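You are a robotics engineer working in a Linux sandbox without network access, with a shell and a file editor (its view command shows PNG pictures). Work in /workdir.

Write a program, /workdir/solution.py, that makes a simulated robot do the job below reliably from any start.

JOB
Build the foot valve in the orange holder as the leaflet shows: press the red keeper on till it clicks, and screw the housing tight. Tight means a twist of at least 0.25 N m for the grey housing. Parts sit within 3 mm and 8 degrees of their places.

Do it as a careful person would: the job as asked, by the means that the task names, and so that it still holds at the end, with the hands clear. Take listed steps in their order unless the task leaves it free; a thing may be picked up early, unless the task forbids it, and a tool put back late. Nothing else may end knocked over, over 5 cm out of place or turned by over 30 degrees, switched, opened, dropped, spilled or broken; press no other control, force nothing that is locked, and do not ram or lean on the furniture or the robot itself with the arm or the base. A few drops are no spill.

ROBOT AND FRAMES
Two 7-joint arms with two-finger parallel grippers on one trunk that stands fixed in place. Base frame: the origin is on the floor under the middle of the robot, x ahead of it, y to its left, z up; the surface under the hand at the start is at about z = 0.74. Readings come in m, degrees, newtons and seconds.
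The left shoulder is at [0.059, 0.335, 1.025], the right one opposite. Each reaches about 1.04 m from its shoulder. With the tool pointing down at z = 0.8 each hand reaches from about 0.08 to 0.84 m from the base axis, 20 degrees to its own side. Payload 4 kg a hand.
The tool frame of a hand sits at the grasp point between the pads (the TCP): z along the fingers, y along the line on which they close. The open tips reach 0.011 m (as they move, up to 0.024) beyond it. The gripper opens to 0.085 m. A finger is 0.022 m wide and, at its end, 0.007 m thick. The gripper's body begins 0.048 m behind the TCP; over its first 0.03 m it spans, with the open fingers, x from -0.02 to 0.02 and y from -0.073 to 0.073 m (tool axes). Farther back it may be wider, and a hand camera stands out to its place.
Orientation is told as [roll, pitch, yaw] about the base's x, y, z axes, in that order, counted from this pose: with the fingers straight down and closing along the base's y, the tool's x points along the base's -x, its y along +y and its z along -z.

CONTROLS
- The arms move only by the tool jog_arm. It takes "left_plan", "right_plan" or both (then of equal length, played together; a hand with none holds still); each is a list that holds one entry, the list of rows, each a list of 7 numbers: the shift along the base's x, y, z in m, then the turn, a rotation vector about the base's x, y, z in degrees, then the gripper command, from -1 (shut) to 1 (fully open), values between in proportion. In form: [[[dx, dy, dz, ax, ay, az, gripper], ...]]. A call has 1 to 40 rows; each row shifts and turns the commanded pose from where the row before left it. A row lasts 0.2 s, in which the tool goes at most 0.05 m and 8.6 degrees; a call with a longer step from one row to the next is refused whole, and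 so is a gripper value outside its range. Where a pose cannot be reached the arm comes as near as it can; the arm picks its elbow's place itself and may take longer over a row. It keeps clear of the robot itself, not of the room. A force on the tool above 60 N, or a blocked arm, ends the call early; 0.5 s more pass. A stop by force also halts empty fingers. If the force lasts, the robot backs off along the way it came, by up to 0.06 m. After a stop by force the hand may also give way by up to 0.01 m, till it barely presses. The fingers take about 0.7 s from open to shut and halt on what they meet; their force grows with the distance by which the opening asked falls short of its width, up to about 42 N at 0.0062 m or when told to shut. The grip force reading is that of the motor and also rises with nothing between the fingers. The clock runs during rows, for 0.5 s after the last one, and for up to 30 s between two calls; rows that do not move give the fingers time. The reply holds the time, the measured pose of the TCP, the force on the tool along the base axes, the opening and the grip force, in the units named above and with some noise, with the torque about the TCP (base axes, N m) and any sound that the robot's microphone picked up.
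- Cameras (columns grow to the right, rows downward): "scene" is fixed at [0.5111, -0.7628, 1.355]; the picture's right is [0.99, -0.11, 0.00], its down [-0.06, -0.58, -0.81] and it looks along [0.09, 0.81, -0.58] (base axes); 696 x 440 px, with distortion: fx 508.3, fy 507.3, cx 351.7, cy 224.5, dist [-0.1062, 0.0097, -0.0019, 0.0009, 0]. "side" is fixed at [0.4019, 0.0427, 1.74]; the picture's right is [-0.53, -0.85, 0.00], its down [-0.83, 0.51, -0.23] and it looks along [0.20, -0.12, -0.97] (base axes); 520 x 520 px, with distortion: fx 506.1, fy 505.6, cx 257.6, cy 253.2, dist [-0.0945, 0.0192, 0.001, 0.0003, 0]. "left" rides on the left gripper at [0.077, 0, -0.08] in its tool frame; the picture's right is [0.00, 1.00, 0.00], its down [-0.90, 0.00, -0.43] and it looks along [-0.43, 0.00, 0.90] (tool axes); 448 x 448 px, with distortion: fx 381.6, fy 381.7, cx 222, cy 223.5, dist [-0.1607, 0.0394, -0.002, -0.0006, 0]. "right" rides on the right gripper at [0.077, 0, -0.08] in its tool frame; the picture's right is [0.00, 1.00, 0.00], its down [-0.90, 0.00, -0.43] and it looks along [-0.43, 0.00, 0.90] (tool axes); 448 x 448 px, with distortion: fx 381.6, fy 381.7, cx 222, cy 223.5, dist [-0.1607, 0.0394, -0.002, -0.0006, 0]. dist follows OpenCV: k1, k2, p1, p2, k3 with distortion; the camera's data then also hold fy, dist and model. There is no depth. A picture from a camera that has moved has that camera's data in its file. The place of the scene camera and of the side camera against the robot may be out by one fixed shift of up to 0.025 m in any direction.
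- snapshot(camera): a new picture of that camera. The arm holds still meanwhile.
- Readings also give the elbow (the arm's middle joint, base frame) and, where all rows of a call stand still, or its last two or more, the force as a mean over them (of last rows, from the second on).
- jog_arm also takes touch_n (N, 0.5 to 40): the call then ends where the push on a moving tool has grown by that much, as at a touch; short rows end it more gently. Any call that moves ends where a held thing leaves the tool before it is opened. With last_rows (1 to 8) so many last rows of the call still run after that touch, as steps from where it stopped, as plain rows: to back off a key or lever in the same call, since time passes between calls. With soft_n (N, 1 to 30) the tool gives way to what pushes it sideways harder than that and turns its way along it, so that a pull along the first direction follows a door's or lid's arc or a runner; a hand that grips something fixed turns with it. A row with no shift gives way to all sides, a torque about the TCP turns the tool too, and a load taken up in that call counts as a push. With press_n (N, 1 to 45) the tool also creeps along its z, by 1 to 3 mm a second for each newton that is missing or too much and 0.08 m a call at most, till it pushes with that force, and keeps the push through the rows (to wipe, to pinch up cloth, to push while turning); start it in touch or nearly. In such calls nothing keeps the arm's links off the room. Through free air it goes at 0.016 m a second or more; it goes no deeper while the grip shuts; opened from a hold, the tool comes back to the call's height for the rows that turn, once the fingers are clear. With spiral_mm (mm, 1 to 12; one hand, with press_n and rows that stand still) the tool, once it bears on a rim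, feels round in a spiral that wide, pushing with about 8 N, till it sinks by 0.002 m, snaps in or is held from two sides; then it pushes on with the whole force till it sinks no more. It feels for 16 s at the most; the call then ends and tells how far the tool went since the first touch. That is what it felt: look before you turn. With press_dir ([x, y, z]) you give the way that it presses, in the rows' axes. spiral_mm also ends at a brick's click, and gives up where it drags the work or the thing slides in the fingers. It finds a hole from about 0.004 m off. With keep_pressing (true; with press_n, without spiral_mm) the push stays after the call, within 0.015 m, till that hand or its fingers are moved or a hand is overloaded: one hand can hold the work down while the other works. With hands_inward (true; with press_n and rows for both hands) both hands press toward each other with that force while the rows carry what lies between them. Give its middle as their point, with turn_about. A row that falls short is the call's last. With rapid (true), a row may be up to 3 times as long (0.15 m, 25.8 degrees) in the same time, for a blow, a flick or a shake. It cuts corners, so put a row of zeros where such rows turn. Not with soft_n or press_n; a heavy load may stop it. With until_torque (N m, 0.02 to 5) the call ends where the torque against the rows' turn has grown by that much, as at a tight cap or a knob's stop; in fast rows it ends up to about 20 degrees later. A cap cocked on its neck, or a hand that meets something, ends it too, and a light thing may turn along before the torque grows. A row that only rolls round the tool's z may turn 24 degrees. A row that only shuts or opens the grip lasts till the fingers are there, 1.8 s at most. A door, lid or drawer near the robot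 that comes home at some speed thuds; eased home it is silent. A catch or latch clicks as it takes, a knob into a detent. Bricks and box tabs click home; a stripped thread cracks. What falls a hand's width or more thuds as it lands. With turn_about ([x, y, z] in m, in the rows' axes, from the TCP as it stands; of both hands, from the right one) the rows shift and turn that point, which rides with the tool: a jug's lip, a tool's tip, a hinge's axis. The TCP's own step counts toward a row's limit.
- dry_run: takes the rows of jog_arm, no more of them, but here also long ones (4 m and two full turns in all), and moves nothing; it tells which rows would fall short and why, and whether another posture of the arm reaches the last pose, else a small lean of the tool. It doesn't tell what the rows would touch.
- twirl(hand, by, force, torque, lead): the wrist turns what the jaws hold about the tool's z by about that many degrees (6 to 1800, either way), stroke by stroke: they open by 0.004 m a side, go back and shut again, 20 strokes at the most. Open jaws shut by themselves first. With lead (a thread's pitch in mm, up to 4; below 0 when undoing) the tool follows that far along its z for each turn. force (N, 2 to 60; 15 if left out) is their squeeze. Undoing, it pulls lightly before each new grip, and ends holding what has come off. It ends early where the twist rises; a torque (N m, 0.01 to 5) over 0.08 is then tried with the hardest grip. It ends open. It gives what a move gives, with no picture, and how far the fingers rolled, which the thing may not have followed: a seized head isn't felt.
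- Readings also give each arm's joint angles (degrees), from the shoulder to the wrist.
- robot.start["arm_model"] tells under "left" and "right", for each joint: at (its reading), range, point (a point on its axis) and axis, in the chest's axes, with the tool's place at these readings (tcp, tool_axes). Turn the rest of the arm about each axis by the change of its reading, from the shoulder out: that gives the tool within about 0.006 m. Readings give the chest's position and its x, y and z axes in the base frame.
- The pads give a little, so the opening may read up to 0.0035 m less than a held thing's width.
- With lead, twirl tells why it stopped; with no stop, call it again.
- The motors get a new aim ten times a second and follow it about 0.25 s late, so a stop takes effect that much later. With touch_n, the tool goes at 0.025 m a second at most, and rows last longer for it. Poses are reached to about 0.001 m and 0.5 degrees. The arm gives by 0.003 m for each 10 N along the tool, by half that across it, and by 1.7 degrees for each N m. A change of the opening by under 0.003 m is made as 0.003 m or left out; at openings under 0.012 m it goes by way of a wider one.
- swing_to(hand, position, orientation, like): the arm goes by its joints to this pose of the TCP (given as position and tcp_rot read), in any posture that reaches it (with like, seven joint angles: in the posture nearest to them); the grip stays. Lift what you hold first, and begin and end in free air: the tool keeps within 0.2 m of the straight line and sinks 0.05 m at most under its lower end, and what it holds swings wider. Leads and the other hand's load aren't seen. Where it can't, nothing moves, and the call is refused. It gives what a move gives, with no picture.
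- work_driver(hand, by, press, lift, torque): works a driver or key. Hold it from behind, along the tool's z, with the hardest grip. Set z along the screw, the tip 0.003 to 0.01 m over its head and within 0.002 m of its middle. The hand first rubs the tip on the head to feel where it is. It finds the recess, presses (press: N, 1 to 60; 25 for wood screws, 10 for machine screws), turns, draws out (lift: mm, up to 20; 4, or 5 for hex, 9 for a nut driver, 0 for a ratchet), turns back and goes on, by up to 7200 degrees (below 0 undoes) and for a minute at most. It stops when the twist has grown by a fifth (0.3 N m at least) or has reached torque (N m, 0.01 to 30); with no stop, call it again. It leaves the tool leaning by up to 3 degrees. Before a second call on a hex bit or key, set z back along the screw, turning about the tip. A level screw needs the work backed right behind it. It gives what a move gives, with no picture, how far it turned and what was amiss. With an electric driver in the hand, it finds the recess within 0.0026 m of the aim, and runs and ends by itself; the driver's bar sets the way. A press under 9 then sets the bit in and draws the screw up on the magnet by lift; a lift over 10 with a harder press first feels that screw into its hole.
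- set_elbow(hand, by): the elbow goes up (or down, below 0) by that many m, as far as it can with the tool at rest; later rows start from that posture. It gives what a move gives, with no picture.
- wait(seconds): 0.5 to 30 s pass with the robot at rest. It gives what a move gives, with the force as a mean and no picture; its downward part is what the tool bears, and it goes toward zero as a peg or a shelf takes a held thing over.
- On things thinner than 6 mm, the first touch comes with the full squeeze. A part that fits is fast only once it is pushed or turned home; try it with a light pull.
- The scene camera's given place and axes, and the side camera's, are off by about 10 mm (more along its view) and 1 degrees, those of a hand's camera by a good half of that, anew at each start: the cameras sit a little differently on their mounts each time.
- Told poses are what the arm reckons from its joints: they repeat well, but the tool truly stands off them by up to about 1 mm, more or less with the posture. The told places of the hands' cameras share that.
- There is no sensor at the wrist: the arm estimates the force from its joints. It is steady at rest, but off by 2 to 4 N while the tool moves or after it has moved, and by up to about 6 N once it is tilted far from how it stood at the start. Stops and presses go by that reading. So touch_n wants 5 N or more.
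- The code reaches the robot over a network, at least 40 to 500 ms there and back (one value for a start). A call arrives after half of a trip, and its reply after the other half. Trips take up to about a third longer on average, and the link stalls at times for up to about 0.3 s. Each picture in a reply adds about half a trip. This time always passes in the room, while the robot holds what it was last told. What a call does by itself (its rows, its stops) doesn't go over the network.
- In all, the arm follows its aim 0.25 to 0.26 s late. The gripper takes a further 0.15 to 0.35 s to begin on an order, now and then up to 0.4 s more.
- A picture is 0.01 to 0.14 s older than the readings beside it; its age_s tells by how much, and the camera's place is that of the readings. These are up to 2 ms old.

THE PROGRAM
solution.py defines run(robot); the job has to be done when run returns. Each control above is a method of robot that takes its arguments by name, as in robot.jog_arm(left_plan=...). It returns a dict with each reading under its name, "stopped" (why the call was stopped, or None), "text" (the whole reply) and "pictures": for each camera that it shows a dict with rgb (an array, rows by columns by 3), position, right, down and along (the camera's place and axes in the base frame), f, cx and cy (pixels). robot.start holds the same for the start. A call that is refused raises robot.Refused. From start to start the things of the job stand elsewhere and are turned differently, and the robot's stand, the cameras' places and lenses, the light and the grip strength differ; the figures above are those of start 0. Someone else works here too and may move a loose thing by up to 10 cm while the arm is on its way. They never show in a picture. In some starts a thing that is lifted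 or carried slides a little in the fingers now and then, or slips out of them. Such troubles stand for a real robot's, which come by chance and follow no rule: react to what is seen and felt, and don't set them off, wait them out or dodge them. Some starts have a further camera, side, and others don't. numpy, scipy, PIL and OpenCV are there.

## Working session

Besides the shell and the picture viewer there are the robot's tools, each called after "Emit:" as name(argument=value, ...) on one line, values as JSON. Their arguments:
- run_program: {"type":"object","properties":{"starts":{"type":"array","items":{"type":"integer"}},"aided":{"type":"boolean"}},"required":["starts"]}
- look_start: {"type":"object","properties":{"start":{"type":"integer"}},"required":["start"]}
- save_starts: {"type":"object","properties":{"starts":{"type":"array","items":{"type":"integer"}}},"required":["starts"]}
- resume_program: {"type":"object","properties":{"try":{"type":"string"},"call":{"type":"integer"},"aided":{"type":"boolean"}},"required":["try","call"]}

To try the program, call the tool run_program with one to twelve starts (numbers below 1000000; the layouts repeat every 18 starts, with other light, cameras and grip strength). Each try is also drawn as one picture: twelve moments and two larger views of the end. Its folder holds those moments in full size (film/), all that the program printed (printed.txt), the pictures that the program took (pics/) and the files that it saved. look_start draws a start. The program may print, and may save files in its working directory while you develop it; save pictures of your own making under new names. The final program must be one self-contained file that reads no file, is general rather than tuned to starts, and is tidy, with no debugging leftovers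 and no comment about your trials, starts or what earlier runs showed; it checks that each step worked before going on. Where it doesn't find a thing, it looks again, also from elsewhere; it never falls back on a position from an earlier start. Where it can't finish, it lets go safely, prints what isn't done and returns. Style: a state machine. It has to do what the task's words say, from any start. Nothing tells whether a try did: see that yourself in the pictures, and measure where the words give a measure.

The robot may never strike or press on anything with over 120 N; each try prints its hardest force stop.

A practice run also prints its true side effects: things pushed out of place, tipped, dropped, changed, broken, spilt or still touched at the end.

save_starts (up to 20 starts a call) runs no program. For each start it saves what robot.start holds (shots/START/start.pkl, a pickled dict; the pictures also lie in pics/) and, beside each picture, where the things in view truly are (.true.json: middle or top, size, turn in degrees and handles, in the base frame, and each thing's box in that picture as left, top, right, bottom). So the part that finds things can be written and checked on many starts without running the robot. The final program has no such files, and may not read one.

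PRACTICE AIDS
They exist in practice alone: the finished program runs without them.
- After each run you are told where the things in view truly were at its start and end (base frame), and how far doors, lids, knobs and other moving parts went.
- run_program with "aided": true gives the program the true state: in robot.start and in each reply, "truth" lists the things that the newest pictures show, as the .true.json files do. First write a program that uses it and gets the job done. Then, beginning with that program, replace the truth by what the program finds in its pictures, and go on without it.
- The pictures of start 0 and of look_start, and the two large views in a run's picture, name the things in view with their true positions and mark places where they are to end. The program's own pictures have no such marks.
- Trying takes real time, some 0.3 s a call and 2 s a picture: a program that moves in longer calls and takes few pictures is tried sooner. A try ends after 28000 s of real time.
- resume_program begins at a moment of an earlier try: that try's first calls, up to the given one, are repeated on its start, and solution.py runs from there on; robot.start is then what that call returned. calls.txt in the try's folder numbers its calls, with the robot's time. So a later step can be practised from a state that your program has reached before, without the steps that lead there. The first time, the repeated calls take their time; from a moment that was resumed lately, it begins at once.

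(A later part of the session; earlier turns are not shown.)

```bash
cd /workdir && cat dev/p6_job.py; cat dev/hooks.py
```

```text
# ---------------------------------------------------------------- the job

SQUEEZE = 4.5 * MM                # how far under a part's width the fingers are told to go
PRESSES = (28, 38, 45)            # N on the keeper, till it clicks
TORQUE, THREAD_PITCH = 0.4, 2.0
PROBES = ((0, 0), (0, 0), (1, 0), (-1, 0), (0, 1), (0, -1), (2, 0), (-2, 0))
PATIENCE = 20                     # setbacks and changes of grip that one part may take


class State(Enum):
    SURVEY = auto()
    CALIBRATE = auto()
    TAKE_STOCK = auto()
    LOCATE = auto()
    PICK = auto()
    SET_DOWN = auto()
    INSERT = auto()
    SCREW = auto()
    INSPECT = auto()
    CLICK = auto()
    NEXT_PART = auto()
    RECOVER = auto()
    FINISH = auto()
    END = auto()


class Job:
    """The state machine. Each state is the method of its name, which returns the next state."""

    def __init__(self, robot):
        self.robot, self.bench = robot, Bench()
        self.hands = [Hand(robot, name) for name in ('left', 'right')]
        self.todo, self.state = list(PARTS), State.SURVEY
        self.surveys, self.views = 0, []
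        self.grasp, self.trying = None, None
        self.detours, self.misses, self.tight = 0, 0, False

    @property
    def part(self):
        return self.todo[0]

    def run(self):
        while self.state is not State.END:
            self.trying = None
            try:
                self.state = getattr(self, self.state.name.lower())()
            except (Setback, self.robot.Refused) as setback:
                self.state = self.after(setback)
            if self.detours > PATIENCE and self.state is not State.END:
                self.state = State.FINISH

    def after(self, setback):
        print(f'Setback with the {self.part.name}: {setback}')
        if isinstance(setback, Slipped) and self.grasp:
            self.lose_sight(self.part.shape.middle(self.grasp.hand.tool @ self.grasp.hold))
        elif self.trying:
            hand, pose = self.trying
            hand.failed.append(pose)
        self.detours += 1
        return State.RECOVER

    def planner(self):
        return Planner(self.bench, self.hands, self.part)

    # ------------------------------------------------------------ moving and looking

    def carries(self, hand):
        return self.grasp is not None and self.grasp.hand is hand

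    def load(self, hand):
        """Points, in tool axes, that bound the hand and what it holds."""
        points = corners(hand_boxes(min(hand.asked, hand.opening), max(hand.asked, hand.opening))).reshape(-1, 3)
        return np.vstack([points, self.grasp.hold(self.part.shape.skin)]) if self.carries(hand) else points

    def aloft(self, hand, pose):
        return self.bench.aloft(pose, self.load(hand), low=self.carries(hand))

    def lift_clear(self, hand):
        clear = self.aloft(hand, hand.aim)
        hand.rise(0.015, 5 * MM)
        hand.rise(max(0, clear.p[2] - hand.aim.p[2]), 0.012)

    def go(self, hand, goal):
        """Go to the goal over everything, by way of a fresh posture if the arm can't do so as it is."""
        step = 0.035 if not self.carries(hand) else 0.012 if self.grasp.grip.light else 0.025
        aloft = functools.partial(self.aloft, hand)
        poses = hand.route(goal, aloft, step)
        hindrance = hand.hindrance(poses)
        if hindrance and ('another posture' in hindrance or not self.carries(hand)):
            hand.follow(poses[:1], step)
            hand.rise(max(0, hand.home.p[2] - hand.aim.p[2]), step)
            hand.swing(hand.home)
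            poses = hand.route(goal, aloft, step)
            hindrance = hand.hindrance(poses)
        if hindrance:
            raise Setback(f'the {hand.name} arm does not reach')
        hand.follow(poses, step)

    def travel(self, hand, goal):
        for other in self.hands:
            if other is not hand and np.linalg.norm(other.aim.p - other.home.p) > 0.02:
                self.go(other, other.home)
        self.go(hand, goal)

    def vantage(self, hands, point, distance, used=()):
        """A hand and a pose from which its camera sees the point, in another way than from the used ones."""
        options, cover = [], [item for item in self.bench.cover()
                              if np.linalg.norm((item[0].shape.middle(item[1]) - point)[:2]) > 0.02]
        for hand, yaw, lean in itertools.product(hands, range(0, 360, 30), (25, 10, 0, -15, -30)):
            pose = tool_pose(point, yaw, lean)
            camera = pose @ hand.mount
            pose = pose.moved(point - distance * camera.axis - camera.p)
            lift = self.aloft(hand, pose).p - pose.p
            pose = pose.moved(camera.axis * lift[2] / camera.axis[2])
            strain = max(hand.strain(pose), 0.8)
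            if strain < 0.95 and self.bench.before_leaflet(pose(self.load(hand))) > 0.02:
                novelty = min([2] + [min(1, angle(camera.axis, (other @ hand.mount).axis) / 35)
                                     + min(1, np.linalg.norm(rotvec(pose.R @ other.R.T)) / 120) for other in used])
                cost = (2 * strain + abs(lean) / 100 + hand.reluctance(pose) + np.linalg.norm(pose.p - hand.aim.p)
                        + hidden(point[None], pose(hand.mount.p), cover)[0] - novelty)
                options.append((cost, hand, pose))
        if not options:
            raise Setback('there is no way to look at it')
        return min(options, key=lambda item: item[0])[1:]

    def study(self, point, distance, used=()):
        """Two views of the point from places side by side."""
        hand, pose = self.trying = self.vantage(self.hands, point, distance, used)
        self.travel(hand, pose)
        first = hand.look()
        sides = [pose.moved(side * 0.38 * distance * pose.R[:, 1]) for side in (1, -1)]
        self.go(hand, hand.within_reach(self.aloft(hand, min(sides, key=hand.strain))))
        self.trying = None
        return [first, hand.look()]

    def lose_sight(self, place):
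        """The part has fallen at about the place; over the valve, it may have fallen where it belongs."""
        part, bench, self.grasp = self.part, self.bench, None
        bench.refuted.clear()
        if bench.on_valve(place):
            bench.built[part] = bench.place_of(part, part.fit.home)
        else:
            bench.loose[part] = part.shape.resting(place, TABLE)

    def check_hold(self, view, felt=False):
        """See how the part sits between the fingers. False where it is only felt there."""
        grasp = self.grasp
        score, hold = in_hand(self.part, grasp.hold, grasp.grip, view, felt)
        if score < LIKELY:
            grasp.hand.jog([STILL])
        pinched = grasp.hand.opening > grasp.hand.asked + 1.5 * MM
        if not pinched and (score < LIKELY or not grasp.grip.light):
            raise Slipped('it is not between the fingers')
        if score >= LIKELY:
            self.grasp = grasp._replace(hold=hold)
        return score > 0.7 * LIKELY

    def let_go(self):
        grasp, self.grasp = self.grasp, None
        grasp.hand.grip(max(grasp.opening, grasp.hand.opening + 8 * MM))
        self.lift_clear(grasp.hand)

    # ------------------------------------------------------------ getting to know the bench

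    def survey(self):
        """Photograph the whole table; each further time from somewhat other places."""
        shift = np.array([(0, 0, 0), (-0.03, -0.06, -0.03), (0.02, 0.05, 0.03)][self.surveys % 3])
        for hand in self.hands if not self.surveys else ():
            hand.swing(hand.home)
        self.surveys, self.views = self.surveys + 1, []
        for hand in self.hands:
            for x, y in ((0.44, 0.33), (0.67, 0.33), (0.67, 0.1), (0.44, 0.1)):
                self.travel(hand, hand.within_reach(tool_pose([x, hand.side * y, 1.0] + shift, 180, -25)))
                self.views.append((hand, hand.look()))
        return State.TAKE_STOCK if self.bench.built else State.CALIBRATE

    def calibrate(self):
        """Find the holder, and from several views of it how each camera really sits on its hand."""
        views = [view for hand, view in self.views]
        self.bench.leaflet = find_leaflet(views)
        sighted = [(rating(HOLDER, pose, [view]), pose) for view in views if (pose := self.bench.find(HOLDER, [view]))]
        if not sighted:
            raise Setback('the holder is not found')
        holder = max(sighted, key=lambda item: item[0])[1]
        own = {hand: [view for owner, view in self.views if owner is hand] for hand in self.hands}
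        for hand in self.hands:
            used = []
            for distance in (0.19, 0.19, 0.26, 0.19, 0.26):
                self.trying = self.vantage([hand], holder.p, distance, used)
                used.append(self.trying[1])
                self.travel(hand, used[-1])
                own[hand].append(hand.look())
        holder, mounts = calibrate(holder, list(own.values()))
        for hand, mount in zip(self.hands, mounts):
            hand.mount = mount
            if rating(HOLDER, holder, [view.remounted(mount) for view in own[hand]]) < LIKELY:
                raise Setback(f'the {hand.name} camera does not agree on where the holder is')
        self.bench.built[HOLDER] = holder
        return State.TAKE_STOCK

    def take_stock(self):
        """Find the loose parts in the survey's pictures, those of plain colours first."""
        views = [view.remounted(hand.mount) for hand, view in self.views]
        for part in sorted(self.todo, key=lambda part: list(COLOURS).index(part.colour)):
            if pose := self.bench.find(part, views):
                self.bench.note(part, pose)
        if self.part not in self.bench.loose:
            self.bench.refuted.clear()
            raise Setback('it is not found')
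        return State.LOCATE

    def locate(self):
        """Look closely at the part, and farther round if it is not where it was."""
        part, bench = self.part, self.bench
        if part not in bench.loose:
            return State.SURVEY
        point, used = part.shape.middle(bench.loose[part]), []
        for distance in (0.21, 0.3, 0.21, 0.21):
            views = self.study(point, distance, used)
            pose = bench.find(part, views, astray=self.detours > 0)
            if not pose and distance > 0.21:
                break
            used = [] if pose else [views[0].tool]
            if pose:
                bench.note(part, pose)
                point, former = part.shape.middle(pose), point
                if distance == 0.21 and np.linalg.norm(point - former) < 0.02:
                    return State.PICK
        bench.refuted.append((part, point))
        del bench.loose[part]
        raise Setback('it is not where it seemed to be')

    # ------------------------------------------------------------ handling a part

    def pick(self):
        """Go over the part, see that it is still there, and take it."""
        part, bench = self.part, self.bench
        rest, grasp = bench.loose[part], self.planner().pick()
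        if not grasp:
            raise Setback('there is no way to take it')
        hand, tool = self.trying = grasp.hand, grasp.tool(rest)
        hand.grip(grasp.opening)
        height = rest(part.shape.skin)[:, 2].max() + 0.02 - tool(self.load(hand))[:, 2].min()
        self.travel(hand, hand.within_reach(tool.moved(UP * height)))
        view, cover = hand.look(), bench.cover(part)
        score, seen = confirm(part, Trace(view, part, rest, cover).search(2 * MM, UP)[1], [view], cover)
        if score < 0.8 * LIKELY or np.linalg.norm(part.shape.middle(seen) - part.shape.middle(rest)) > 5 * MM:
            raise Setback('it is not where it was')
        rest = seen if angle(seen.axis, rest.axis) < 20 else rest
        tool = grasp.tool(rest)
        hand.follow([tool.moved(UP * (height - 0.012))], 0.01)
        hand.sink(height - 0.012)
        if hand.tool.p[2] > tool.p[2] + 2 * MM:
            raise Setback('the fingers met something on the way to it')
        self.close_on(grasp)
        hold = hand.tool.inverse() @ rest
        self.grasp = grasp._replace(hold=hold.moved(Y * (grasp.hold.p[1] - hold.p[1])))
        del bench.loose[part]
        if part is HOUSING and bench.on_valve(rest.p):
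            hand.twirl(-1800, THREAD_PITCH, 2 * TORQUE)
            self.close_on(grasp)
        self.lift_clear(hand)
        self.misses, self.tight = 0, False
        return State.INSERT if self.check_hold(hand.look()) else State.SET_DOWN

    def close_on(self, grasp):
        hand, width = grasp.hand, grasp.grip.width * MM
        if grasp.grip.light:
            hand.grip(width - 3.5 * MM)
            held = hand.ease_grip()
        elif grasp.grip in self.part.grips:
            hand.grip(width - SQUEEZE)
            held = -3 * MM < hand.opening - width < 2 * MM
        else:
            hand.grip(0)
            held = hand.opening > 2.5 * MM
        if not held:
            hand.grip(grasp.opening)
            raise Setback('the fingers get no hold on it')

    def set_down(self):
        """Put the held part on a clear spot, from where it can be taken anew."""
        hand, part = self.grasp.hand, self.part
        tool = self.planner().setting_down(self.grasp)[1]
        if not tool:
            raise Setback('there is no way to put it down')
        self.trying, bottom = (hand, tool), tool(self.load(hand))[:, 2].min()
        self.travel(hand, tool.moved(0.03 * UP))
        margin = 6 * MM if self.check_hold(hand.look()) else 0.025
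        held = tool @ self.grasp.hold
        if angle(held.axis, UP) < 10:
            tool = self.grasp.tool(Pose(held.p, align(held.axis, UP) @ held.R))
        tool = tool.moved(UP * (bottom - tool(self.load(hand))[:, 2].min()))
        hand.follow([tool.moved(UP * margin)], 0.01)
        hand.sink(margin + 4 * MM, step=2 * MM)
        self.bench.loose[part] = hand.tool @ self.grasp.hold
        self.bench.refuted.clear()
        self.detours += 1
        self.let_go()
        return State.LOCATE

    def lookout(self, tool):
        """A pose over the fitting pose from which the camera sees both the held part and its place."""
        hand, part, base = self.grasp.hand, self.part, self.part.fit.base
        points = self.bench.built[base](base.shape.skin)
        points = points[points[:, 2] > points[:, 2].max() - 8 * MM]
        tool = tool.moved(UP * (self.aloft(hand, tool).p[2] - tool.p[2]))
        across = tool.R[:, 1]
        poses = [hand.within_reach(tool.moved(ahead * cross(UP, across) + aside * across))
                 for ahead, aside in itertools.product((0, -0.015, -0.03, -0.045, 0.03), (0, 0.03, -0.03))]

        def merit(pose):
            view = self.views[0][1].placed(pose, hand.opening, hand.mount)
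            seen = view.shows(points) & ~hidden(points, view.camera.p, [(part, pose @ self.grasp.hold)])
            return seen.mean() - 4 * np.linalg.norm(pose.p - tool.p)

        return max(poses, key=merit)

    def aim(self, view):
        """The tool pose at which the held part meets its place, by a picture that shows them both."""
        hand, part, bench, fit = self.grasp.hand, self.part, self.bench, self.part.fit
        held, known = hand.tool @ self.grasp.hold, bench.built[fit.base]
        base = refine(fit.base, known, [view], bench.cover(fit.base) + [(part, held)], place=1.5,
                      tilt=1 if fit.base is SEAT else 0.01)
        entry = base @ known.inverse() @ bench.place_of(part, fit.entry)
        axes = align(held.axis, UP) @ held.R
        if part.keyed:
            axes = turn(UP, wrap(heading(entry.R[:, 0]) - heading(axes[:, 0]), 60)) @ axes
        ahead, aside = np.array(PROBES[self.misses]) * MM
        across = hand.tool.R[:, 1]
        return self.grasp.tool(Pose(entry.p + ahead * cross(UP, across) + aside * across, axes))

    def insert(self):
        """Hold the part over its place, measure the one against the other, and lower it in."""
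        hand, part, bench, fit = self.grasp.hand, self.part, self.bench, self.part.fit
        tool = self.planner().fitting(self.grasp)[1]
        if not tool or self.misses == len(PROBES):
            return State.SET_DOWN
        self.trying = hand, tool
        self.travel(hand, self.lookout(tool))
        view = hand.look()
        if not self.check_hold(view, felt=self.misses > 0):
            return State.SET_DOWN
        tool = self.aim(view)
        over = tool.moved(UP * (hand.aim.p[2] - tool.p[2]))
        start = max(5 * MM, 3 * MM + (tool @ self.grasp.hold).p[2] - tool(self.load(hand))[:, 2].min())
        hand.follow([hand.within_reach(over), tool.moved(UP * start)], 0.01)
        if not hand.sink(start + 4 * MM, step=MM):
            hand.sink((fit.entry - fit.home - 1) * MM, step=2 * MM)
        held = hand.tool @ self.grasp.hold
        if held.p[2] > bench.place_of(part, fit.engaged).p[2]:
            error = bench.place_of(part, fit.entry - 0.8).p[2] - held.p[2]
            if abs(error) < 2.5 * MM:
                self.grasp = self.grasp._replace(hold=hand.tool.inverse() @ held.moved(UP * error / 2))
            self.misses += 1
            self.lift_clear(hand)
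            return State.INSERT
        bench.built[part] = bench.place_of(part, fit.home)
        if part is HOUSING:
            return State.SCREW
        self.let_go()
        return State.INSPECT

    def screw(self):
        """Turn the housing down its thread till it resists with the full torque, twice over."""
        grasp, self.grasp, stops = self.grasp, None, 0
        for _ in range(6):
            stops = stops + 1 if grasp.hand.twirl(1080, THREAD_PITCH, TORQUE) else 0
            self.tight = stops == 2
            if self.tight:
                break
        grasp.hand.grip(grasp.opening)
        self.lift_clear(grasp.hand)
        return State.INSPECT

    def inspect(self):
        """See that the part sits in its place; look from elsewhere too before saying that it doesn't."""
        part, bench, fit, used = self.part, self.bench, self.part.fit, []
        home, cover = bench.place_of(part, fit.home), bench.cover(part)
        for _ in range(2):
            views = self.study(part.shape.middle(home), 0.19, used)
            used.append(views[0].tool)
            guess = max((bench.place_of(part, height) for height in np.arange(fit.home, fit.entry + 2, 2)),
                        key=lambda pose: rating(part, pose, views, cover, MM))
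            pose = refine(part, guess, views, cover, place=1, height=1.5, tilt=3)
            middle = part.shape.middle(pose)
            placed = np.abs(middle - part.shape.middle(home)).max() < 2.9 * MM and angle(pose.axis, UP) < 7
            if placed and rating(part, pose, views, cover) > SURE and (self.tight or part is not HOUSING):
                bench.built[part] = Pose([*middle[:2], home.p[2]], align(pose.axis, UP) @ pose.R)
                return State.CLICK if part is KEEPER else State.NEXT_PART
        del bench.built[part]
        bench.loose[part] = pose
        raise Setback('it is not fast in its place')

    def click(self):
        """Press the keeper home with the shut fingertips."""
        top = self.bench.built[KEEPER](UP * KEEPER.shape.height)
        tools = [tool_pose(top + UP * fingertip(0), yaw) for yaw in range(0, 360, 30)]
        hand, tool = self.trying = min(itertools.product(self.hands, tools), key=lambda item: (
            item[0].effort(item[1]) + item[0].reluctance(item[1]) + item[0].strain(item[1])))
        hand.grip(0)
        self.travel(hand, tool.moved(8 * MM * UP))
        hand.sink(0.014, step=2 * MM)
        for force in PRESSES:
            hand.jog([STILL] * 8, press_n=force)
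            if clicked := any('snap' in each.heard for each in self.hands):
                break
        hand.back_off()
        self.lift_clear(hand)
        if not clicked:
            raise Setback('it does not click')
        return State.NEXT_PART

    def next_part(self):
        self.todo.pop(0)
        self.detours, self.bench.refuted = 0, []
        for hand in self.hands:
            hand.heard, hand.failed = '', []
        return State.LOCATE if self.todo else State.FINISH

    # ------------------------------------------------------------ trouble, and the end

    def recover(self):
        """Get the hands clear, and take the work up where things now stand."""
        for hand in self.hands:
            if self.aloft(hand, hand.aim).p[2] > hand.aim.p[2] + 5 * MM:
                self.lift_clear(hand)
        if self.grasp:
            return State.INSERT if self.check_hold(self.grasp.hand.look()) and self.detours % 2 else State.SET_DOWN
        return State.INSPECT if self.part in self.bench.built else State.LOCATE

    def finish(self):
        """Leave nothing in the hands, move them away and tell how far the job has got."""
        steps = [self.set_down] if self.grasp else []
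        for step in steps + [functools.partial(self.go, hand, hand.home) for hand in self.hands]:
            try:
                step()
            except (Setback, self.robot.Refused) as setback:
                print(f'Setback while clearing away: {setback}')
        if self.todo:
            print('Not done: ' + ', '.join(part.name for part in self.todo))
        else:
            print('The foot valve is built: the keeper has clicked and the housing is tight.')
        return State.END


def run(robot):
    Job(robot).run()


# ======================= dev hooks
import pickle, time, traceback, builtins, random
np.set_printoptions(precision=1,suppress=True,linewidth=200)
LOG=[]; CUR={'job':None,'calls':0,'t':0,'truth':{},'file':None,'drop':None,'rng':None}
def say(*a): builtins.print(*a,file=CUR['file'],flush=True)
def print(*a):
    say('##',*a)
    if not a[0].startswith('Setback'): builtins.print(a[0][:70])
def _tag():
    j=CUR['job']; return (j.part.name if j.todo else '-')+'/'+j.state.name
class Spy:
    def __init__(s,r): s.r=r; s.start=r.start; s.Refused=r.Refused
    def raw(s,n,**k):
        r=getattr(s.r,n)(**k); CUR['calls']+=1; CUR['t']=r.get('time',CUR['t']); CUR['last']=r
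        if n=='snapshot': CUR['pic']=r['pictures'][k['camera']]; CUR['truth']={t['name']:t for t in r.get('truth',[])}
        if r.get('heard'): say('    heard',r['heard'])
        if r.get('stopped') and 'as much as was asked' not in r['stopped']: say('    stop:',r['stopped'][:200],'@',np.array(r['left_position'])*1e3 if 'left_plan' in k or k.get('hand')=='left' else np.array(r['right_position'])*1e3)
        if n=='dry_run' and 'fall short' in r['text']: say('    dry:',r['text'][:260].replace('\n',' '))
        if n=='twirl': say('    twirl',r.get('fingers rolled'),r[k['hand']+'_position'],r[k['hand']+'_grip_width'])
        if n=='swing_to': say('    swing')
        return r
    def __getattr__(s,n):
        def call(**k):
            j=CUR['job']
            if n=='jog_arm' and j.grasp and CUR['drop'] is not None and j.grasp.hand.name+'_plan' in k and 'touch_n' not in k:
                key=j.grasp.hand.name+'_plan'; rows=k[key][0]
                if CUR['drop']<len(rows):
                    g=rows[0][6]; wide=min(1,2*(j.grasp.hand.opening+0.014)/OPEN-1)
                    s.raw(n,**{key:[(rows[:CUR['drop']]+[r[:6]+[wide] for r in (rows[CUR['drop']:]+[STILL]*4)[:4]])[:40]]})
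                    r=dict(s.raw(n,**{key:[[STILL+[wide]]*3]})); CUR['drop']=None
                    say('    FORCED DROP at',np.array(r[key[:-5]+'_position'])*1e3); r['stopped']='forced: left the tool'; return r
                CUR['drop']-=len(rows)
            return s.raw(n,**k)
        return call
def _true(part):
    for n,t in CUR['truth'].items():
        if n.endswith(part.name): return t
def _err(part,pose):
    t=_true(part)
    return '' if not t else 'true %s %s'%(np.array(t['centre'])*1e3,t['tilt']) if pose is None else 'err %s tilt %.0f/%s'%((part.shape.middle(pose)-t['centre'])*1e3,angle(pose.axis,UP),t['tilt'])
_look=Hand.look
def look(h):
    v=_look(h); j=CUR['job']; p=dict(CUR['pic']); p['rgb']=cv2.imencode('.png',np.ascontiguousarray(p['rgb']))[1]
    LOG.append((_tag(),h.name,p,(h.tool.p,h.tool.R),h.opening,(h.mount.p,h.mount.R),CUR['truth'],
      {k:{a.name:(b.p,b.R) for a,b in d.items()} for k,d in(('built',j.bench.built),('loose',j.bench.loose))},j.grasp and (j.grasp.hold.p,j.grasp.hold.R,j.grasp.grip[:]),
      dict(leaflet=j.bench.leaflet and (j.bench.leaflet.p,j.bench.leaflet.R),strips={k[0].name:(v.p,v.R) for k,v in j.bench.strips.items()},bobbins={k.name:v for k,v in j.bench.bobbins.items()})))
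    return v
Hand.look=look
_sink=Hand.sink
def sink(h,depth,**k):
    z=h.aim.p.copy(); r=_sink(h,depth,**k); j=CUR['job']
    say('    sink',r,'went %.1f of %.1f'%((z[2]-h.tool.p[2])*1e3,depth*1e3),'side',(h.tool.p-z)[:2]*1e3,'bottom %.1f'%((h.tool@j.grasp.hold).p[2]*1e3-750) if j.grasp else '','F',h.force); return r
Hand.sink=sink
_follow=Hand.follow
def follow(h,poses,*a,**k):
    try: return _follow(h,poses,*a,**k)
    except Slipped: raise
    except Setback:
        say('    HELD',(h.tool.p-poses[-1].p)*1e3,rotvec(h.tool.R@poses[-1].R.T),'at',h.tool.p*1e3,h.angles(h.tool),'F',h.force,CUR['last'].get(h.name+'_joint angles'),CUR['last']['text'][:150].replace('\n',' ')); raise
Hand.follow=follow
_inh=in_hand
def in_hand(part,hold,grip,view,felt=False):
    s,h=_inh(part,hold,grip,view,felt); g=UP*grip.height*MM
    say('    in-hand #%d %.2f'%(len(LOG)-1,s),(h(g)-hold(g))*1e3,rotvec(h.R@hold.R.T),_err(part,view.tool@h)); return s,h
_find=Bench.find
def find(b,part,views,**k):
    p=_find(b,part,views,**k)
    if part is not HOLDER: say('    find #%d'%(len(LOG)-1),part.name,p and ('%.2f'%rating(part,p,views,b.cover(part)),np.round(part.shape.middle(p)*1e3).tolist(),round(angle(p.axis,UP))),_err(part,p) if len(views)==2 else '')
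    return p
Bench.find=find
_refine=refine
def refine(part,pose,views,cover=(),**k):
    p=_refine(part,pose,views,cover,**k)
    if 'place' in k:
        z=CUR['job'].bench.built[HOLDER]; say('    refine #%d'%(len(LOG)-1),part.name,'%.2f'%rating(part,p,views,cover),'moved',(part.shape.middle(p)-part.shape.middle(pose))*1e3,'at',(p.p-z.p)*1e3,'tilt %.1f'%angle(p.axis,UP),_err(part,p))
    return p
_pick=Planner.pick
def pick(P):
    g=_pick(P)
    if g: say('    plan',g.hand.name,'w',g.grip.width,'' if g.grip in P.part.grips else 'makeshift','open %.0f'%(g.opening*1e3),g.hand.angles(g.tool(P.bench.loose[P.part])),'phi %.0f'%g.lean)
    return g
Planner.pick=pick
_close=Job.close_on
def close_on(j,g):
    c=CUR['calls']
    try: _close(j,g)
    finally: say('    closed %.1f force %.1f calls %d'%(g.hand.opening*1e3,g.hand.squeeze,CUR['calls']-c))
    name=j.part.name; CUR['drop']=None
    if DROPS.get(name,0)>0 and CUR['rng'].random()<DROPS[name]: CUR['drop']=CUR['rng'].randint(4,32); DROPS[name]-=0.7
Job.close_on=close_on
def _wrap(name):
    f=getattr(Job,name)
    def g(j):
        say('%s call %d t %.0f cpu %.0f'%(_tag(),CUR['calls'],CUR['t'],time.process_time()))
        r=f(j)
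        if name=='calibrate': say('    holder',j.bench.built[HOLDER].p*1e3,*[np.r_[(h.mount.p-CAMERA_MOUNT.p)*1e3,rotvec(h.mount.R@CAMERA_MOUNT.R.T)] for h in j.hands])
        return r
    setattr(Job,name,g)
for _s in State:
    if _s is not State.END: _wrap(_s.name.lower())
def run(robot):
    global DROPS
    DROPS=dict(DROPS0); LOG.clear(); CUR.update(file=open('trace.txt','w'),calls=0,drop=None,rng=random.Random(int(np.asarray(robot.start['pictures']['left']['rgb']).sum())+SEED))
    j=CUR['job']=Job(Spy(robot))
    try: j.run()
    except Exception: builtins.print('CRASH'); say('CRASH',traceback.format_exc())
    finally: pickle.dump(LOG,open('log.pkl','wb')); CUR['file'].close()
```

```bash
cd /workdir && cat dev/p2_vision.py dev/p3_fit.py
```

```text
# ---------------------------------------------------------------- pictures

CAMERA_MOUNT = Pose([0.077, 0, -0.08], np.array([[0, -0.9028, -0.43], [1, 0, 0], [0, -0.43, 0.9028]]))


def ramp(x, low, high):
    return np.clip((x - low) / (high - low), 0, 1)


def sample(image, uv):
    """Bilinear reading of an image at an array (n, m, 2) of pixel places."""
    uv = uv.astype(np.float32)
    return cv2.remap(image, uv[..., 0], uv[..., 1], cv2.INTER_LINEAR, borderMode=cv2.BORDER_REPLICATE)


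class View:
    """A hand camera's picture, with its colours told relative to the table's."""

    def __init__(self, picture, tool, opening, mount=CAMERA_MOUNT):
        self.tool, self.opening, self.mount = tool, opening, mount
        self.focal = np.array([picture['f'], picture.get('fy', picture['f'])])
        self.centre = np.array([picture['cx'], picture['cy']])
        self.dist = np.array(picture.get('dist', np.zeros(5)), float)
        self.rgb = np.asarray(picture['rgb'])[..., :3]
        self.size = np.array(self.rgb.shape[1::-1])
        rgb = cv2.GaussianBlur(self.rgb.astype(np.float32), (0, 0), 0.7)
        red, green, blue = np.moveaxis(rgb, 2, 0)
        wood = (red > 1.15 * blue) & (red < 1.4 * green) & (green > 45) & (green > 1.08 * blue)
        table = np.median(rgb[wood] if wood.any() else rgb.reshape(-1, 3), axis=0) + 1
        relative = rgb / table
        red, green, blue = np.moveaxis(np.log(relative + 0.06), 2, 0)
        self.light, self.cool, self.ruddy = relative.mean(2), blue - (red + green) / 2, red - green
        opponent = np.array([[1 / 3, -0.75, 1.5], [1 / 3, -0.75, -1.5], [1 / 3, 1.5, 0]])
        self.tones = (relative @ opponent).astype(np.float32)
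        self.gain = 1 / (cv2.GaussianBlur(self.light, (0, 0), 12)[..., None] + 0.25)
        self.cache = {}

    @property
    def camera(self):
        return self.tool @ self.mount

    def placed(self, tool, opening, mount):
        other = copy.copy(self)
        other.tool, other.opening, other.mount = tool, opening, mount
        return other

    def remounted(self, mount):
        return self.placed(self.tool, self.opening, mount)

    def mask(self, colour):
        if colour not in self.cache:
            self.cache[colour] = COLOURS[colour](self).astype(np.float32)
        return self.cache[colour]

    def slopes(self, colour, blur):
        """The change per pixel of the three tones and of the colour's mask, rightward and downward."""
        if (colour, blur) not in self.cache:
            image = cv2.GaussianBlur(np.dstack([self.tones, self.mask(colour)]), (0, 0), blur - 0.4)
            scale = blur * np.dstack([self.gain] * 3 + [np.ones_like(self.gain)])
            self.cache[colour, blur] = [scale * slope for slope in np.gradient(image, axis=(1, 0))]
        return self.cache[colour, blur]

    def project(self, points):
        local = self.camera.inverse()(points)
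        flat = np.clip(local[..., :2] / np.maximum(local[..., 2:], 1e-3), -1.3, 1.3)
        k1, k2, p1, p2, k3 = self.dist
        x, y, r2 = flat[..., 0], flat[..., 1], (flat ** 2).sum(-1)
        radial = 1 + r2 * (k1 + r2 * (k2 + r2 * k3))
        bent = np.stack([x * radial + 2 * p1 * x * y + p2 * (r2 + 2 * x * x),
                         y * radial + p1 * (r2 + 2 * y * y) + 2 * p2 * x * y], -1)
        return bent * self.focal + self.centre

    def ray(self, uv):
        flat = (np.reshape(uv, (-1, 1, 2)) - self.centre) / self.focal
        flat = cv2.undistortPoints(flat, np.eye(3), self.dist).reshape(-1, 2)
        return np.c_[flat, np.ones(len(flat))] @ self.camera.R.T

    def at_height(self, uv, z):
        """Where the rays through the pixels meet the level z."""
        rays = self.ray(uv)
        return self.camera.p + rays * ((z - self.camera.p[2]) / np.minimum(rays[:, 2], -0.05))[:, None]

    def shows(self, points, margin=3):
        """Which points lie in the picture, and not behind the fingers."""
        uv = self.project(points)
        seen = ((uv > margin) & (uv < self.size - margin)).all(-1)
        eye, half, tip = self.mount.p, self.opening / 2, fingertip(self.opening)
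        rays = self.tool.inverse()(points) - eye
        rays = np.where(np.abs(rays) < 1e-9, 1e-9, rays)
        boxes = [([-0.0118, half - 0.0008, tip - 0.04], [0.0118, half + 0.008, tip + 0.0008]),
                 ([-0.0100, half + 0.0050, tip - 0.04], [0.0100, half + 0.016, tip - 0.002]),
                 ([-0.0200, half - 0.0020, -0.05], [0.0200, half + 0.05, tip - 0.032])]
        for box, side in itertools.product(boxes, (1, -1)):
            cuts = (np.array(box)[:, None] * [1, side, 1] - eye) / rays
            enter, leave = cuts.min(0).max(-1), cuts.max(0).min(-1)
            seen &= ~((enter < leave) & (enter < 1))
        return seen


# ---------------------------------------------------------------- fitting shapes to pictures

COLOURS = {
    'orange': lambda v: ramp(v.ruddy, 0.3, 0.6),
    'red': lambda v: ramp(v.ruddy, 0.4, 0.8),
    'blue': lambda v: ramp(v.cool, 0.45, 0.85),
    'brass': lambda v: (ramp(1.3 * np.maximum(v.light - 1.15, 0) - v.cool - v.ruddy, 0.14, 0.3)
                        * ramp(v.ruddy, 0.5, 0.3)),
    'grey': lambda v: np.maximum(ramp(v.cool, 0.15, 0.4) * ramp(v.cool, 1.0, 0.8), v.mask('black')),
    'white': lambda v: ramp(v.cool, 0.08, 0.28) * ramp(v.cool, 0.8, 0.6) * ramp(v.light, 0.3, 0.55),
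    'black': lambda v: ramp(v.light, 0.55, 0.35) * ramp(v.cool - v.light, -0.58, -0.32) * ramp(v.cool, 0.8, 0.6),
    'steel': lambda v: ramp(v.cool, 0.06, 0.26) * ramp(v.cool, 0.8, 0.6),
    'wood': lambda v: ramp(abs(v.cool + 0.12), 0.37, 0.22) * ramp(abs(v.ruddy), 0.3, 0.2) * ramp(v.light, 0.45, 0.6),
}


def hidden(points, eye, cover):
    """Which points the parts, given as (part, pose), hide from the eye."""
    blocked = np.zeros(len(points), bool)
    for part, pose in cover:
        local = pose.inverse()
        blocked |= part.shape.blocks(local(points), unit(local(eye) - local(points)))
    return blocked


class Trace:
    """The edges that a view should show of a part, and how well the picture bears them out."""

    def __init__(self, view, part, pose, cover=()):
        self.view, self.colour, self.pose, self.shape = view, part.colour, pose, part.shape
        shape, eye = part.shape, view.camera.p
        sight = unit(shape.middle(pose) - eye)
        self.cover = [(other, at) for other, at in cover
                      if np.linalg.norm(cross(other.shape.middle(at) - eye, sight)) < other.shape.bulk + shape.bulk]
        index, border = shape.edges(pose.inverse()(eye))
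        seen = self.visible(pose(shape.middles[index]))
        self.seen = seen.mean() if len(seen) else 0.0
        index, self.border = index[seen], border[seen]
        self.points = shape.middles[index]
        self.uv = view.project(pose(self.points))
        along = view.project(pose(self.points + 0.1 * MM * shape.tangents[index])) - self.uv
        outward = view.project(pose(self.points + 0.1 * MM * shape.outward[index])) - self.uv
        self.normals = unit(along)[:, ::-1] * [1, -1]
        self.normals *= np.where((self.normals * outward).sum(1, keepdims=True) < 0, -1, 1)
        self.weights = np.linalg.norm(along, axis=1) * shape.lengths[index] / (0.1 * MM)

    def visible(self, points):
        return self.view.shows(points) & ~hidden(points, self.view.camera.p, self.cover)

    def evidence(self, shifts, blur):
        """For each edge piece and each of its shifts: the contrast, and the likeness to that edge."""
        du, dv = (sample(slope, self.uv[:, None] + shifts) for slope in self.view.slopes(self.colour, blur))
        nu, nv = self.normals.T[:, :, None, None]
        across, along = du * nu + dv * nv, dv * nu - du * nv
        contrast = np.linalg.norm(across[..., :3], axis=2) - 0.5 * np.linalg.norm(along[..., :3], axis=2)
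        contrast = np.maximum(contrast, 0)
        step = np.maximum(-across[..., 3] - 0.5 * np.abs(along[..., 3]), 0)
        return contrast, 0.6 * (contrast / (contrast + 0.04) + self.border[:, None] * step / (step + 0.1))

    def skin(self):
        """Where the shape's visible surface lies in the picture, and each spot's share of it."""
        points = self.pose(self.shape.skin)
        sight = unit(self.view.camera.p - points)
        share = ((self.shape.skin_normals @ self.pose.R.T) * sight).sum(1)
        seen = np.flatnonzero(share > 0.2)
        lifted = self.shape.skin[seen] + 0.3 * MM * self.shape.skin_normals[seen]
        seen = seen[~self.shape.blocks(lifted, sight[seen] @ self.pose.R) & self.visible(points[seen])]
        return self.view.project(points[seen]), share[seen]

    def scores(self, shifts, blur):
        """For each shift of the whole shape: its edges found, and its colour in it but not round it."""
        uv, share = self.skin()
        if self.border.sum() < 5 or len(uv) < 3:
            return np.zeros(len(shifts))
        mask = self.view.mask(self.colour)
        evidence = self.evidence(shifts, blur)[1]
        outline = np.average(evidence[self.border], axis=0, weights=self.weights[self.border])
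        inner = self.weights * ~self.border
        details = inner @ (evidence - 0.15) / max(self.weights[self.border].sum(), inner.sum() / 1.5)
        fill = np.average(sample(mask, uv[:, None] + shifts), axis=0, weights=share)
        around = (self.uv + (2.5 + blur) * self.normals)[self.border]
        spill = np.average(sample(mask, around[:, None] + shifts), axis=0, weights=self.weights[self.border])
        return outline + details + 0.5 * (fill - spill)

    def score(self):
        return self.scores(np.zeros((1, 2)), 1.0)[0]

    def search(self, reach, normal):
        """The best score within reach (m), and the pose slid there in the plane with that normal."""
        view, middle = self.view, self.shape.middle(self.pose)
        pixels = reach * view.focal[0] / np.linalg.norm(middle - view.camera.p)
        line = np.linspace(-pixels, pixels, 2 * min(10, math.ceil(pixels / 1.5)) + 1)
        shifts = np.array([shift for shift in itertools.product(line, line) if np.hypot(*shift) <= pixels])
        scores = self.scores(shifts, 1.0 if line[1] - line[0] < 2 else 2.0)
        ray = view.ray(view.project(middle) + shifts[scores.argmax()])[0]
        found = view.camera.p + ray * ((middle - view.camera.p) @ normal) / (ray @ normal)
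        return scores.max(), self.pose.moved(found - middle)

    def match(self, window):
        """Seek each edge piece along its normal: where it is found, and with what weight."""
        offsets = np.linspace(-window, window, 41)
        contrast, evidence = self.evidence(offsets[:, None] * self.normals[:, None], 1.0)
        best = (evidence * (1 - 0.3 * (offsets / window) ** 2)).argmax(1)
        rows = np.arange(len(best))
        for _ in range(round(30 / window)):
            nearby = np.clip(best[:, None] + [0, -1, 1], 0, len(offsets) - 1)
            best = nearby[rows, contrast[rows[:, None], nearby].argmax(1)]
        peaked = (best > 0) & (best < len(offsets) - 1)
        return self.uv + offsets[best, None] * self.normals, peaked * evidence[rows, best] ** 2 * self.weights


def adjust(spreads, scene, windows=(4, 2.5, 1.5), traces=None):
    """Find the unknowns for which the scene's parts lie best on the pictures' edges.

    scene(unknowns) lists (view, part, pose, cover); each unknown is expected within its spread of
    zero. Traces that are known to lie on their edges may be given to start from.
    """
    spreads = np.array(spreads, float)
    x = np.zeros(len(spreads))
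    for window in windows:
        traces = traces or [Trace(*item) for item in scene(x * spreads)]
        used = [k for k, trace in enumerate(traces) if len(trace.uv)]
        if not used:
            break
        found, weights = zip(*(traces[k].match(window) for k in used))
        weights = np.concatenate(weights) * 0.3

        def misses(at):
            items = scene(at * spreads)
            return np.concatenate([
                ((items[k][0].project(items[k][2](traces[k].points)) - uv) * traces[k].normals).sum(1)
                for k, uv in zip(used, found)])

        miss = misses(x)
        slopes = np.stack([(misses(x + 1e-3 * e) - miss) / 1e-3 for e in np.eye(len(x))], 1)
        step, trust = np.zeros(len(x)), weights
        for _ in range(8):
            step = -np.linalg.solve(slopes.T @ (trust[:, None] * slopes) + np.eye(len(x)),
                                    slopes.T @ (trust * miss) + x)
            trust = weights / (1 + ((miss + slopes @ step) / (0.4 * window)) ** 2)
        x, traces = x + step, None
    return x * spreads


def refine(part, pose, views, cover=(), place=3, height=0.01, tilt=0.01):
    """Fit a pose to the views; its place, height and tilt may be off by about so many mm and degrees."""
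    spin = 6 if part.keyed or abs(pose.axis[2]) < 0.95 else 0.01

    def moved(x):
        return part.shape.nudged(pose, x[:3] * MM, x[3:])

    spreads = [place, place, height, tilt, tilt, spin]
    return moved(adjust(spreads, lambda x: [(view, part, moved(x), cover) for view in views]))


def centred(part, pose, views):
    """A lying coil, top toward the robot, moved across to the middle of its colour: its sides are ragged."""
    pose = part.shape.nudged(pose, 0, 180 * UP * (pose.axis[0] > 0))
    across = unit(cross(UP, pose.axis))
    offsets = np.linspace(-1.8, 1.8, 37) * part.shape.radius
    points = pose(np.linspace(0.15, 0.85, 9)[:, None] * UP * part.shape.height)[:, None] + offsets[:, None] * across
    profile = sum(sample(view.mask(part.colour), view.project(points)).mean(0) for view in views)
    return pose.moved(across * np.average(offsets, weights=profile ** 2 + 1e-6))


def rating(part, pose, views, cover=(), slack=0.0):
    """How well the views that take in the part's place show it there, give or take the slack."""
    traces = [Trace(view, part, pose, cover) for view in views]
    traces = [trace for trace in traces if trace.seen > 0.3]
    total = sum(trace.seen * (trace.search(slack, UP)[0] if slack else trace.score()) for trace in traces)
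    return 1.15 * total / (sum(trace.seen for trace in traces) + 0.3)


def clutter(part, place, views, cover):
    """What share of the ground round a part at the place looks like neither wood nor a known part."""
    around = np.radians(np.arange(0, 360, 15))
    ring = np.c_[np.cos(around), np.sin(around), 0 * around]
    points = np.vstack([place + ring * (part.shape.bulk + gap * MM) for gap in (8, 16)])
    wood = [sample(view.mask('wood'), view.project(points)[None])[0][
                view.shows(points) & ~hidden(points, view.camera.p, cover)]
            for view in views if view.shows(place[None])[0]]
    wood = np.concatenate(wood + [[0]])
    return 1 - wood.mean()


def patches(view, part):
    """Spots of the part's colour and size, the plainest first: their middles and long axes in the picture."""
    shape, mask = part.shape, view.mask(part.colour)
    scale = view.focal[0] / np.linalg.norm(view.at_height(view.centre, STRIP_TOP)[0] - view.camera.p)
    inner, outer = 0.018 * scale if part is O_RING else 0, shape.radius * scale
    reach = math.ceil(max(1.5 * outer, 0.6 * shape.height * scale) + 3)
    offsets = np.mgrid[-reach:reach + 1, -reach:reach + 1][::-1]
    radius = np.hypot(*offsets)
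    on = (radius >= inner) & (radius <= outer)
    off = (radius <= reach) & ((radius > outer + 2) | (radius < inner - 2))
    response = cv2.filter2D(mask, -1, on / on.sum() - off / off.sum(), borderType=cv2.BORDER_REPLICATE)
    rows, columns = np.nonzero((response > 0.1) & (response >= cv2.dilate(response, np.ones((reach, reach)))))
    for k in np.argsort(-response[rows, columns]):
        spot = np.array([columns[k], rows[k]], float)
        if not view.shows(view.at_height(spot, STRIP_TOP))[0]:
            continue
        points = offsets[:, radius <= reach].T
        for _ in range(3 if shape.height > 2 * shape.radius else 1):
            weights = sample(mask, spot + offsets.transpose(1, 2, 0))[radius <= reach] + 1e-4
            middle = np.average(points, axis=0, weights=weights)
            spot = spot + middle * (part is not O_RING)
        yield spot, np.linalg.eigh(np.cov(points.T, aweights=weights))[1][:, 1]


def sightings(view, part, levels, allowed, cover):
    """Poses, the best first, in which the part may rest by what one view shows."""
    def open_ground(spot):
        place = view.at_height(spot[0], STRIP_TOP)
        return (allowed(place[0]) and not hidden(place, view.camera.p, cover)[0]
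                and clutter(part, place[0], [view], cover) < 0.7)

    shape, found = part.shape, []
    spots = itertools.islice(filter(open_ground, patches(view, part)), 4)
    for (spot, along), (tilt, _) in itertools.product(spots, part.rests):
        tries = []
        for level in levels:
            height = shape.middle(shape.resting(UP, level, tilt))[2]
            place, ahead = view.at_height([spot, spot + along], height)
            if tilt % 180:
                azimuths = heading(ahead - place) + np.arange(0, 360, 180 if shape.height > 0.04 else 45)
            else:
                azimuths = (-20, 0, 20) if part.keyed else (0,)
            tries += [Trace(view, part, shape.resting(place, level, tilt, azimuth), cover).search(
                3 * MM + 0.3 * shape.radius, UP) for azimuth in azimuths]
        found += sorted(tries, key=lambda item: -item[0])[:2 if tilt % 180 else 1]
    return [pose for score, pose in sorted(found, key=lambda item: -item[0]) if score > 0.3]


def distinct(part, poses):
    """The poses without those that are much like an earlier one."""
    kept = []
    for pose in poses:
        if all(np.linalg.norm(part.shape.middle(pose) - part.shape.middle(other)) > 2 * MM
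               or np.trace(pose.R @ other.R.T) < 2.93 for other in kept):
            kept.append(pose)
    return kept


def crossing(views, points):
    """Where the lines of sight from two views through their points meet, and by how much they miss."""
    eyes = np.array([view.camera.p for view in views])
    rays = np.array(points) - eyes
    lengths = np.linalg.lstsq(rays.T * [1, -1], eyes[1] - eyes[0], rcond=None)[0]
    ends = eyes + lengths[:, None] * rays
    return ends.mean(0), np.linalg.norm(ends[1] - ends[0])


def perches(part, views, cover):
    """Poses, the best first, in which a pair of views may show the part, at any height and tilt."""
    shape, found, reach = part.shape, [], 3 * MM + 0.3 * part.shape.radius
    spots = [[view.at_height(spot, TABLE)[0] for spot, _ in itertools.islice(patches(view, part), 3)]
             for view in views]
    places = [crossing(views, pair) for pair in itertools.product(*spots)]
    places = [place for place, miss in places if miss < reach and -reach < place[2] - TABLE < 0.15]
    tilts = range(0, 91 if part.reversible else 181, 15)
    for place, tilt in itertools.product(places[:2], tilts):
        for azimuth in range(0, 360, 30) if tilt % 180 else (-20, 0, 20) if part.keyed else (0,):
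            pose = shape.resting(place, 0, tilt, azimuth)
            pose = pose.moved(place - shape.middle(pose))
            scores, slid = zip(*(Trace(view, part, pose, cover).search(reach, UP) for view in views))
            middle, miss = crossing(views, [shape.middle(at) for at in slid])
            found.append((sum(scores) - 100 * miss, pose.moved(middle - place)))
    return [pose for score, pose in sorted(found, key=lambda item: -item[0])]


def unconfined(part, pose, views, cover):
    """Fit a guess at a part that need not lie flat on anything to the views: its rating, and the pose."""
    for _ in range(3):
        pose = refine(part, pose, views, cover, height=4, tilt=10)
    return rating(part, pose, views, cover), pose


def confirm(part, pose, views, cover):
    """Fit a guess at a resting part to the views: its rating, and the pose."""
    views = [view for view in views if view.shows(part.shape.middle(pose)[None], -20)[0]]
    pose = refine(part, pose, views, cover)
    score = rating(part, pose, views, cover)
    return score, centred(part, pose, views) if views and part is SPRING and pose.axis[2] < 0.5 else pose


def in_hand(part, hold, grip, view, felt=False):
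    """Fit the pose, in tool axes, of a held part that may have slid or swung: its rating, and the pose.

    One picture hardly tells how far off a small part is. So a small shift is taken to be across the
    line of sight, a large one to be a slide downward, and either to be level if the height was felt.
    """
    pivot = Pose(hold(UP * grip.height * MM))
    down = unit(view.tool.R[2] * [-1, 0, -1])
    way = cross(Y, down) if felt else down

    def moved(x):
        return pivot.moved((x[0] * way + x[1] * Y) * MM, x[2:]) @ pivot.inverse() @ hold

    def merit(x):
        trace = Trace(view, part, view.tool @ moved(x))
        return trace.search(0.7 * MM, view.camera.axis)[0] - 0.01 * np.abs(x).sum() - 0.05 * x.any()

    start = max((np.array([slide, 0, 0, swing, 0]) for slide, swing
                 in itertools.product((0, -2, 2, -4, 4, 6, 9), (0, -10, 10, -20, 20))), key=merit)
    if not felt and not start[0]:
        way = cross(Y, unit(pivot.p - view.mount.p))
    spreads = [1.5, 0.4, 0.5, 4 if start.any() else 1.5, 2]
    hold = moved(start + adjust(spreads, lambda x: [(view, part, view.tool @ moved(start + x), ())]))
    return Trace(view, part, view.tool @ hold).score(), hold


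def calibrate(holder, views):
    """Fit the holder's pose and each hand's camera mount to that hand's views of the holder."""
    owners, traces = [], []
    for k, own in enumerate(views):
        for view in own:
            pose = holder
            for reach in (30 * MM, 6 * MM):
                pose = Trace(view, HOLDER, pose).search(reach, UP)[1]
            trace = Trace(view, HOLDER, refine(HOLDER, pose, [view], height=5))
            if trace.seen > 0.6 and trace.score() > 0.7:
                owners.append(k)
                traces.append(trace)

    def solution(x):
        mounts = [CAMERA_MOUNT.moved(row[:3] * MM, row[3:]) for row in x[3:].reshape(-1, 6)]
        return holder.moved([*x[:2] * MM, 0], UP * x[2]), mounts

    def scene(x):
        pose, mounts = solution(x)
        return [(trace.view.remounted(mounts[k]), HOLDER, pose, ()) for k, trace in zip(owners, traces)]

    spreads = [10, 10, 5] + [6, 6, 6, 0.6, 0.6, 0.6] * len(views)
    return solution(adjust(spreads, scene, (2.5, 3, 2, 1.5), traces))


def find_leaflet(views):
    """The middle of the line on which the leaflet stands, with x pointing to its back; or None."""
    rim = [np.zeros((0, 3))]
    for view in views:
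        paper = cv2.morphologyEx((view.mask('white') > 0.5).astype(np.uint8), cv2.MORPH_CLOSE, np.ones((5, 5)))
        for outline in cv2.findContours(paper, cv2.RETR_EXTERNAL, cv2.CHAIN_APPROX_NONE)[0]:
            if cv2.contourArea(outline) > 2500:
                uv = outline[:, 0]
                points = view.at_height(uv, TABLE)
                behind = sample(paper, view.project(points + 6 * MM * X)[None])[0] > 0
                rim.append(points[behind & view.shows(points, 8) & (points[:, 0] > 0.5)])
    rim, best = np.vstack(rim), (100, None)
    for yaw in range(-45, 46) if len(rim) else ():
        axes = turn(UP, yaw)
        depth, across = (rim @ axes[:, :2]).T
        for front in np.arange(depth.min(), depth.max(), 3 * MM):
            line = across[np.abs(depth - front) < 4 * MM]
            if len(line) > best[0]:
                best = len(line), Pose(axes @ [front, np.percentile(line, [1, 99]).mean(), TABLE], axes)
    return best[1]
```

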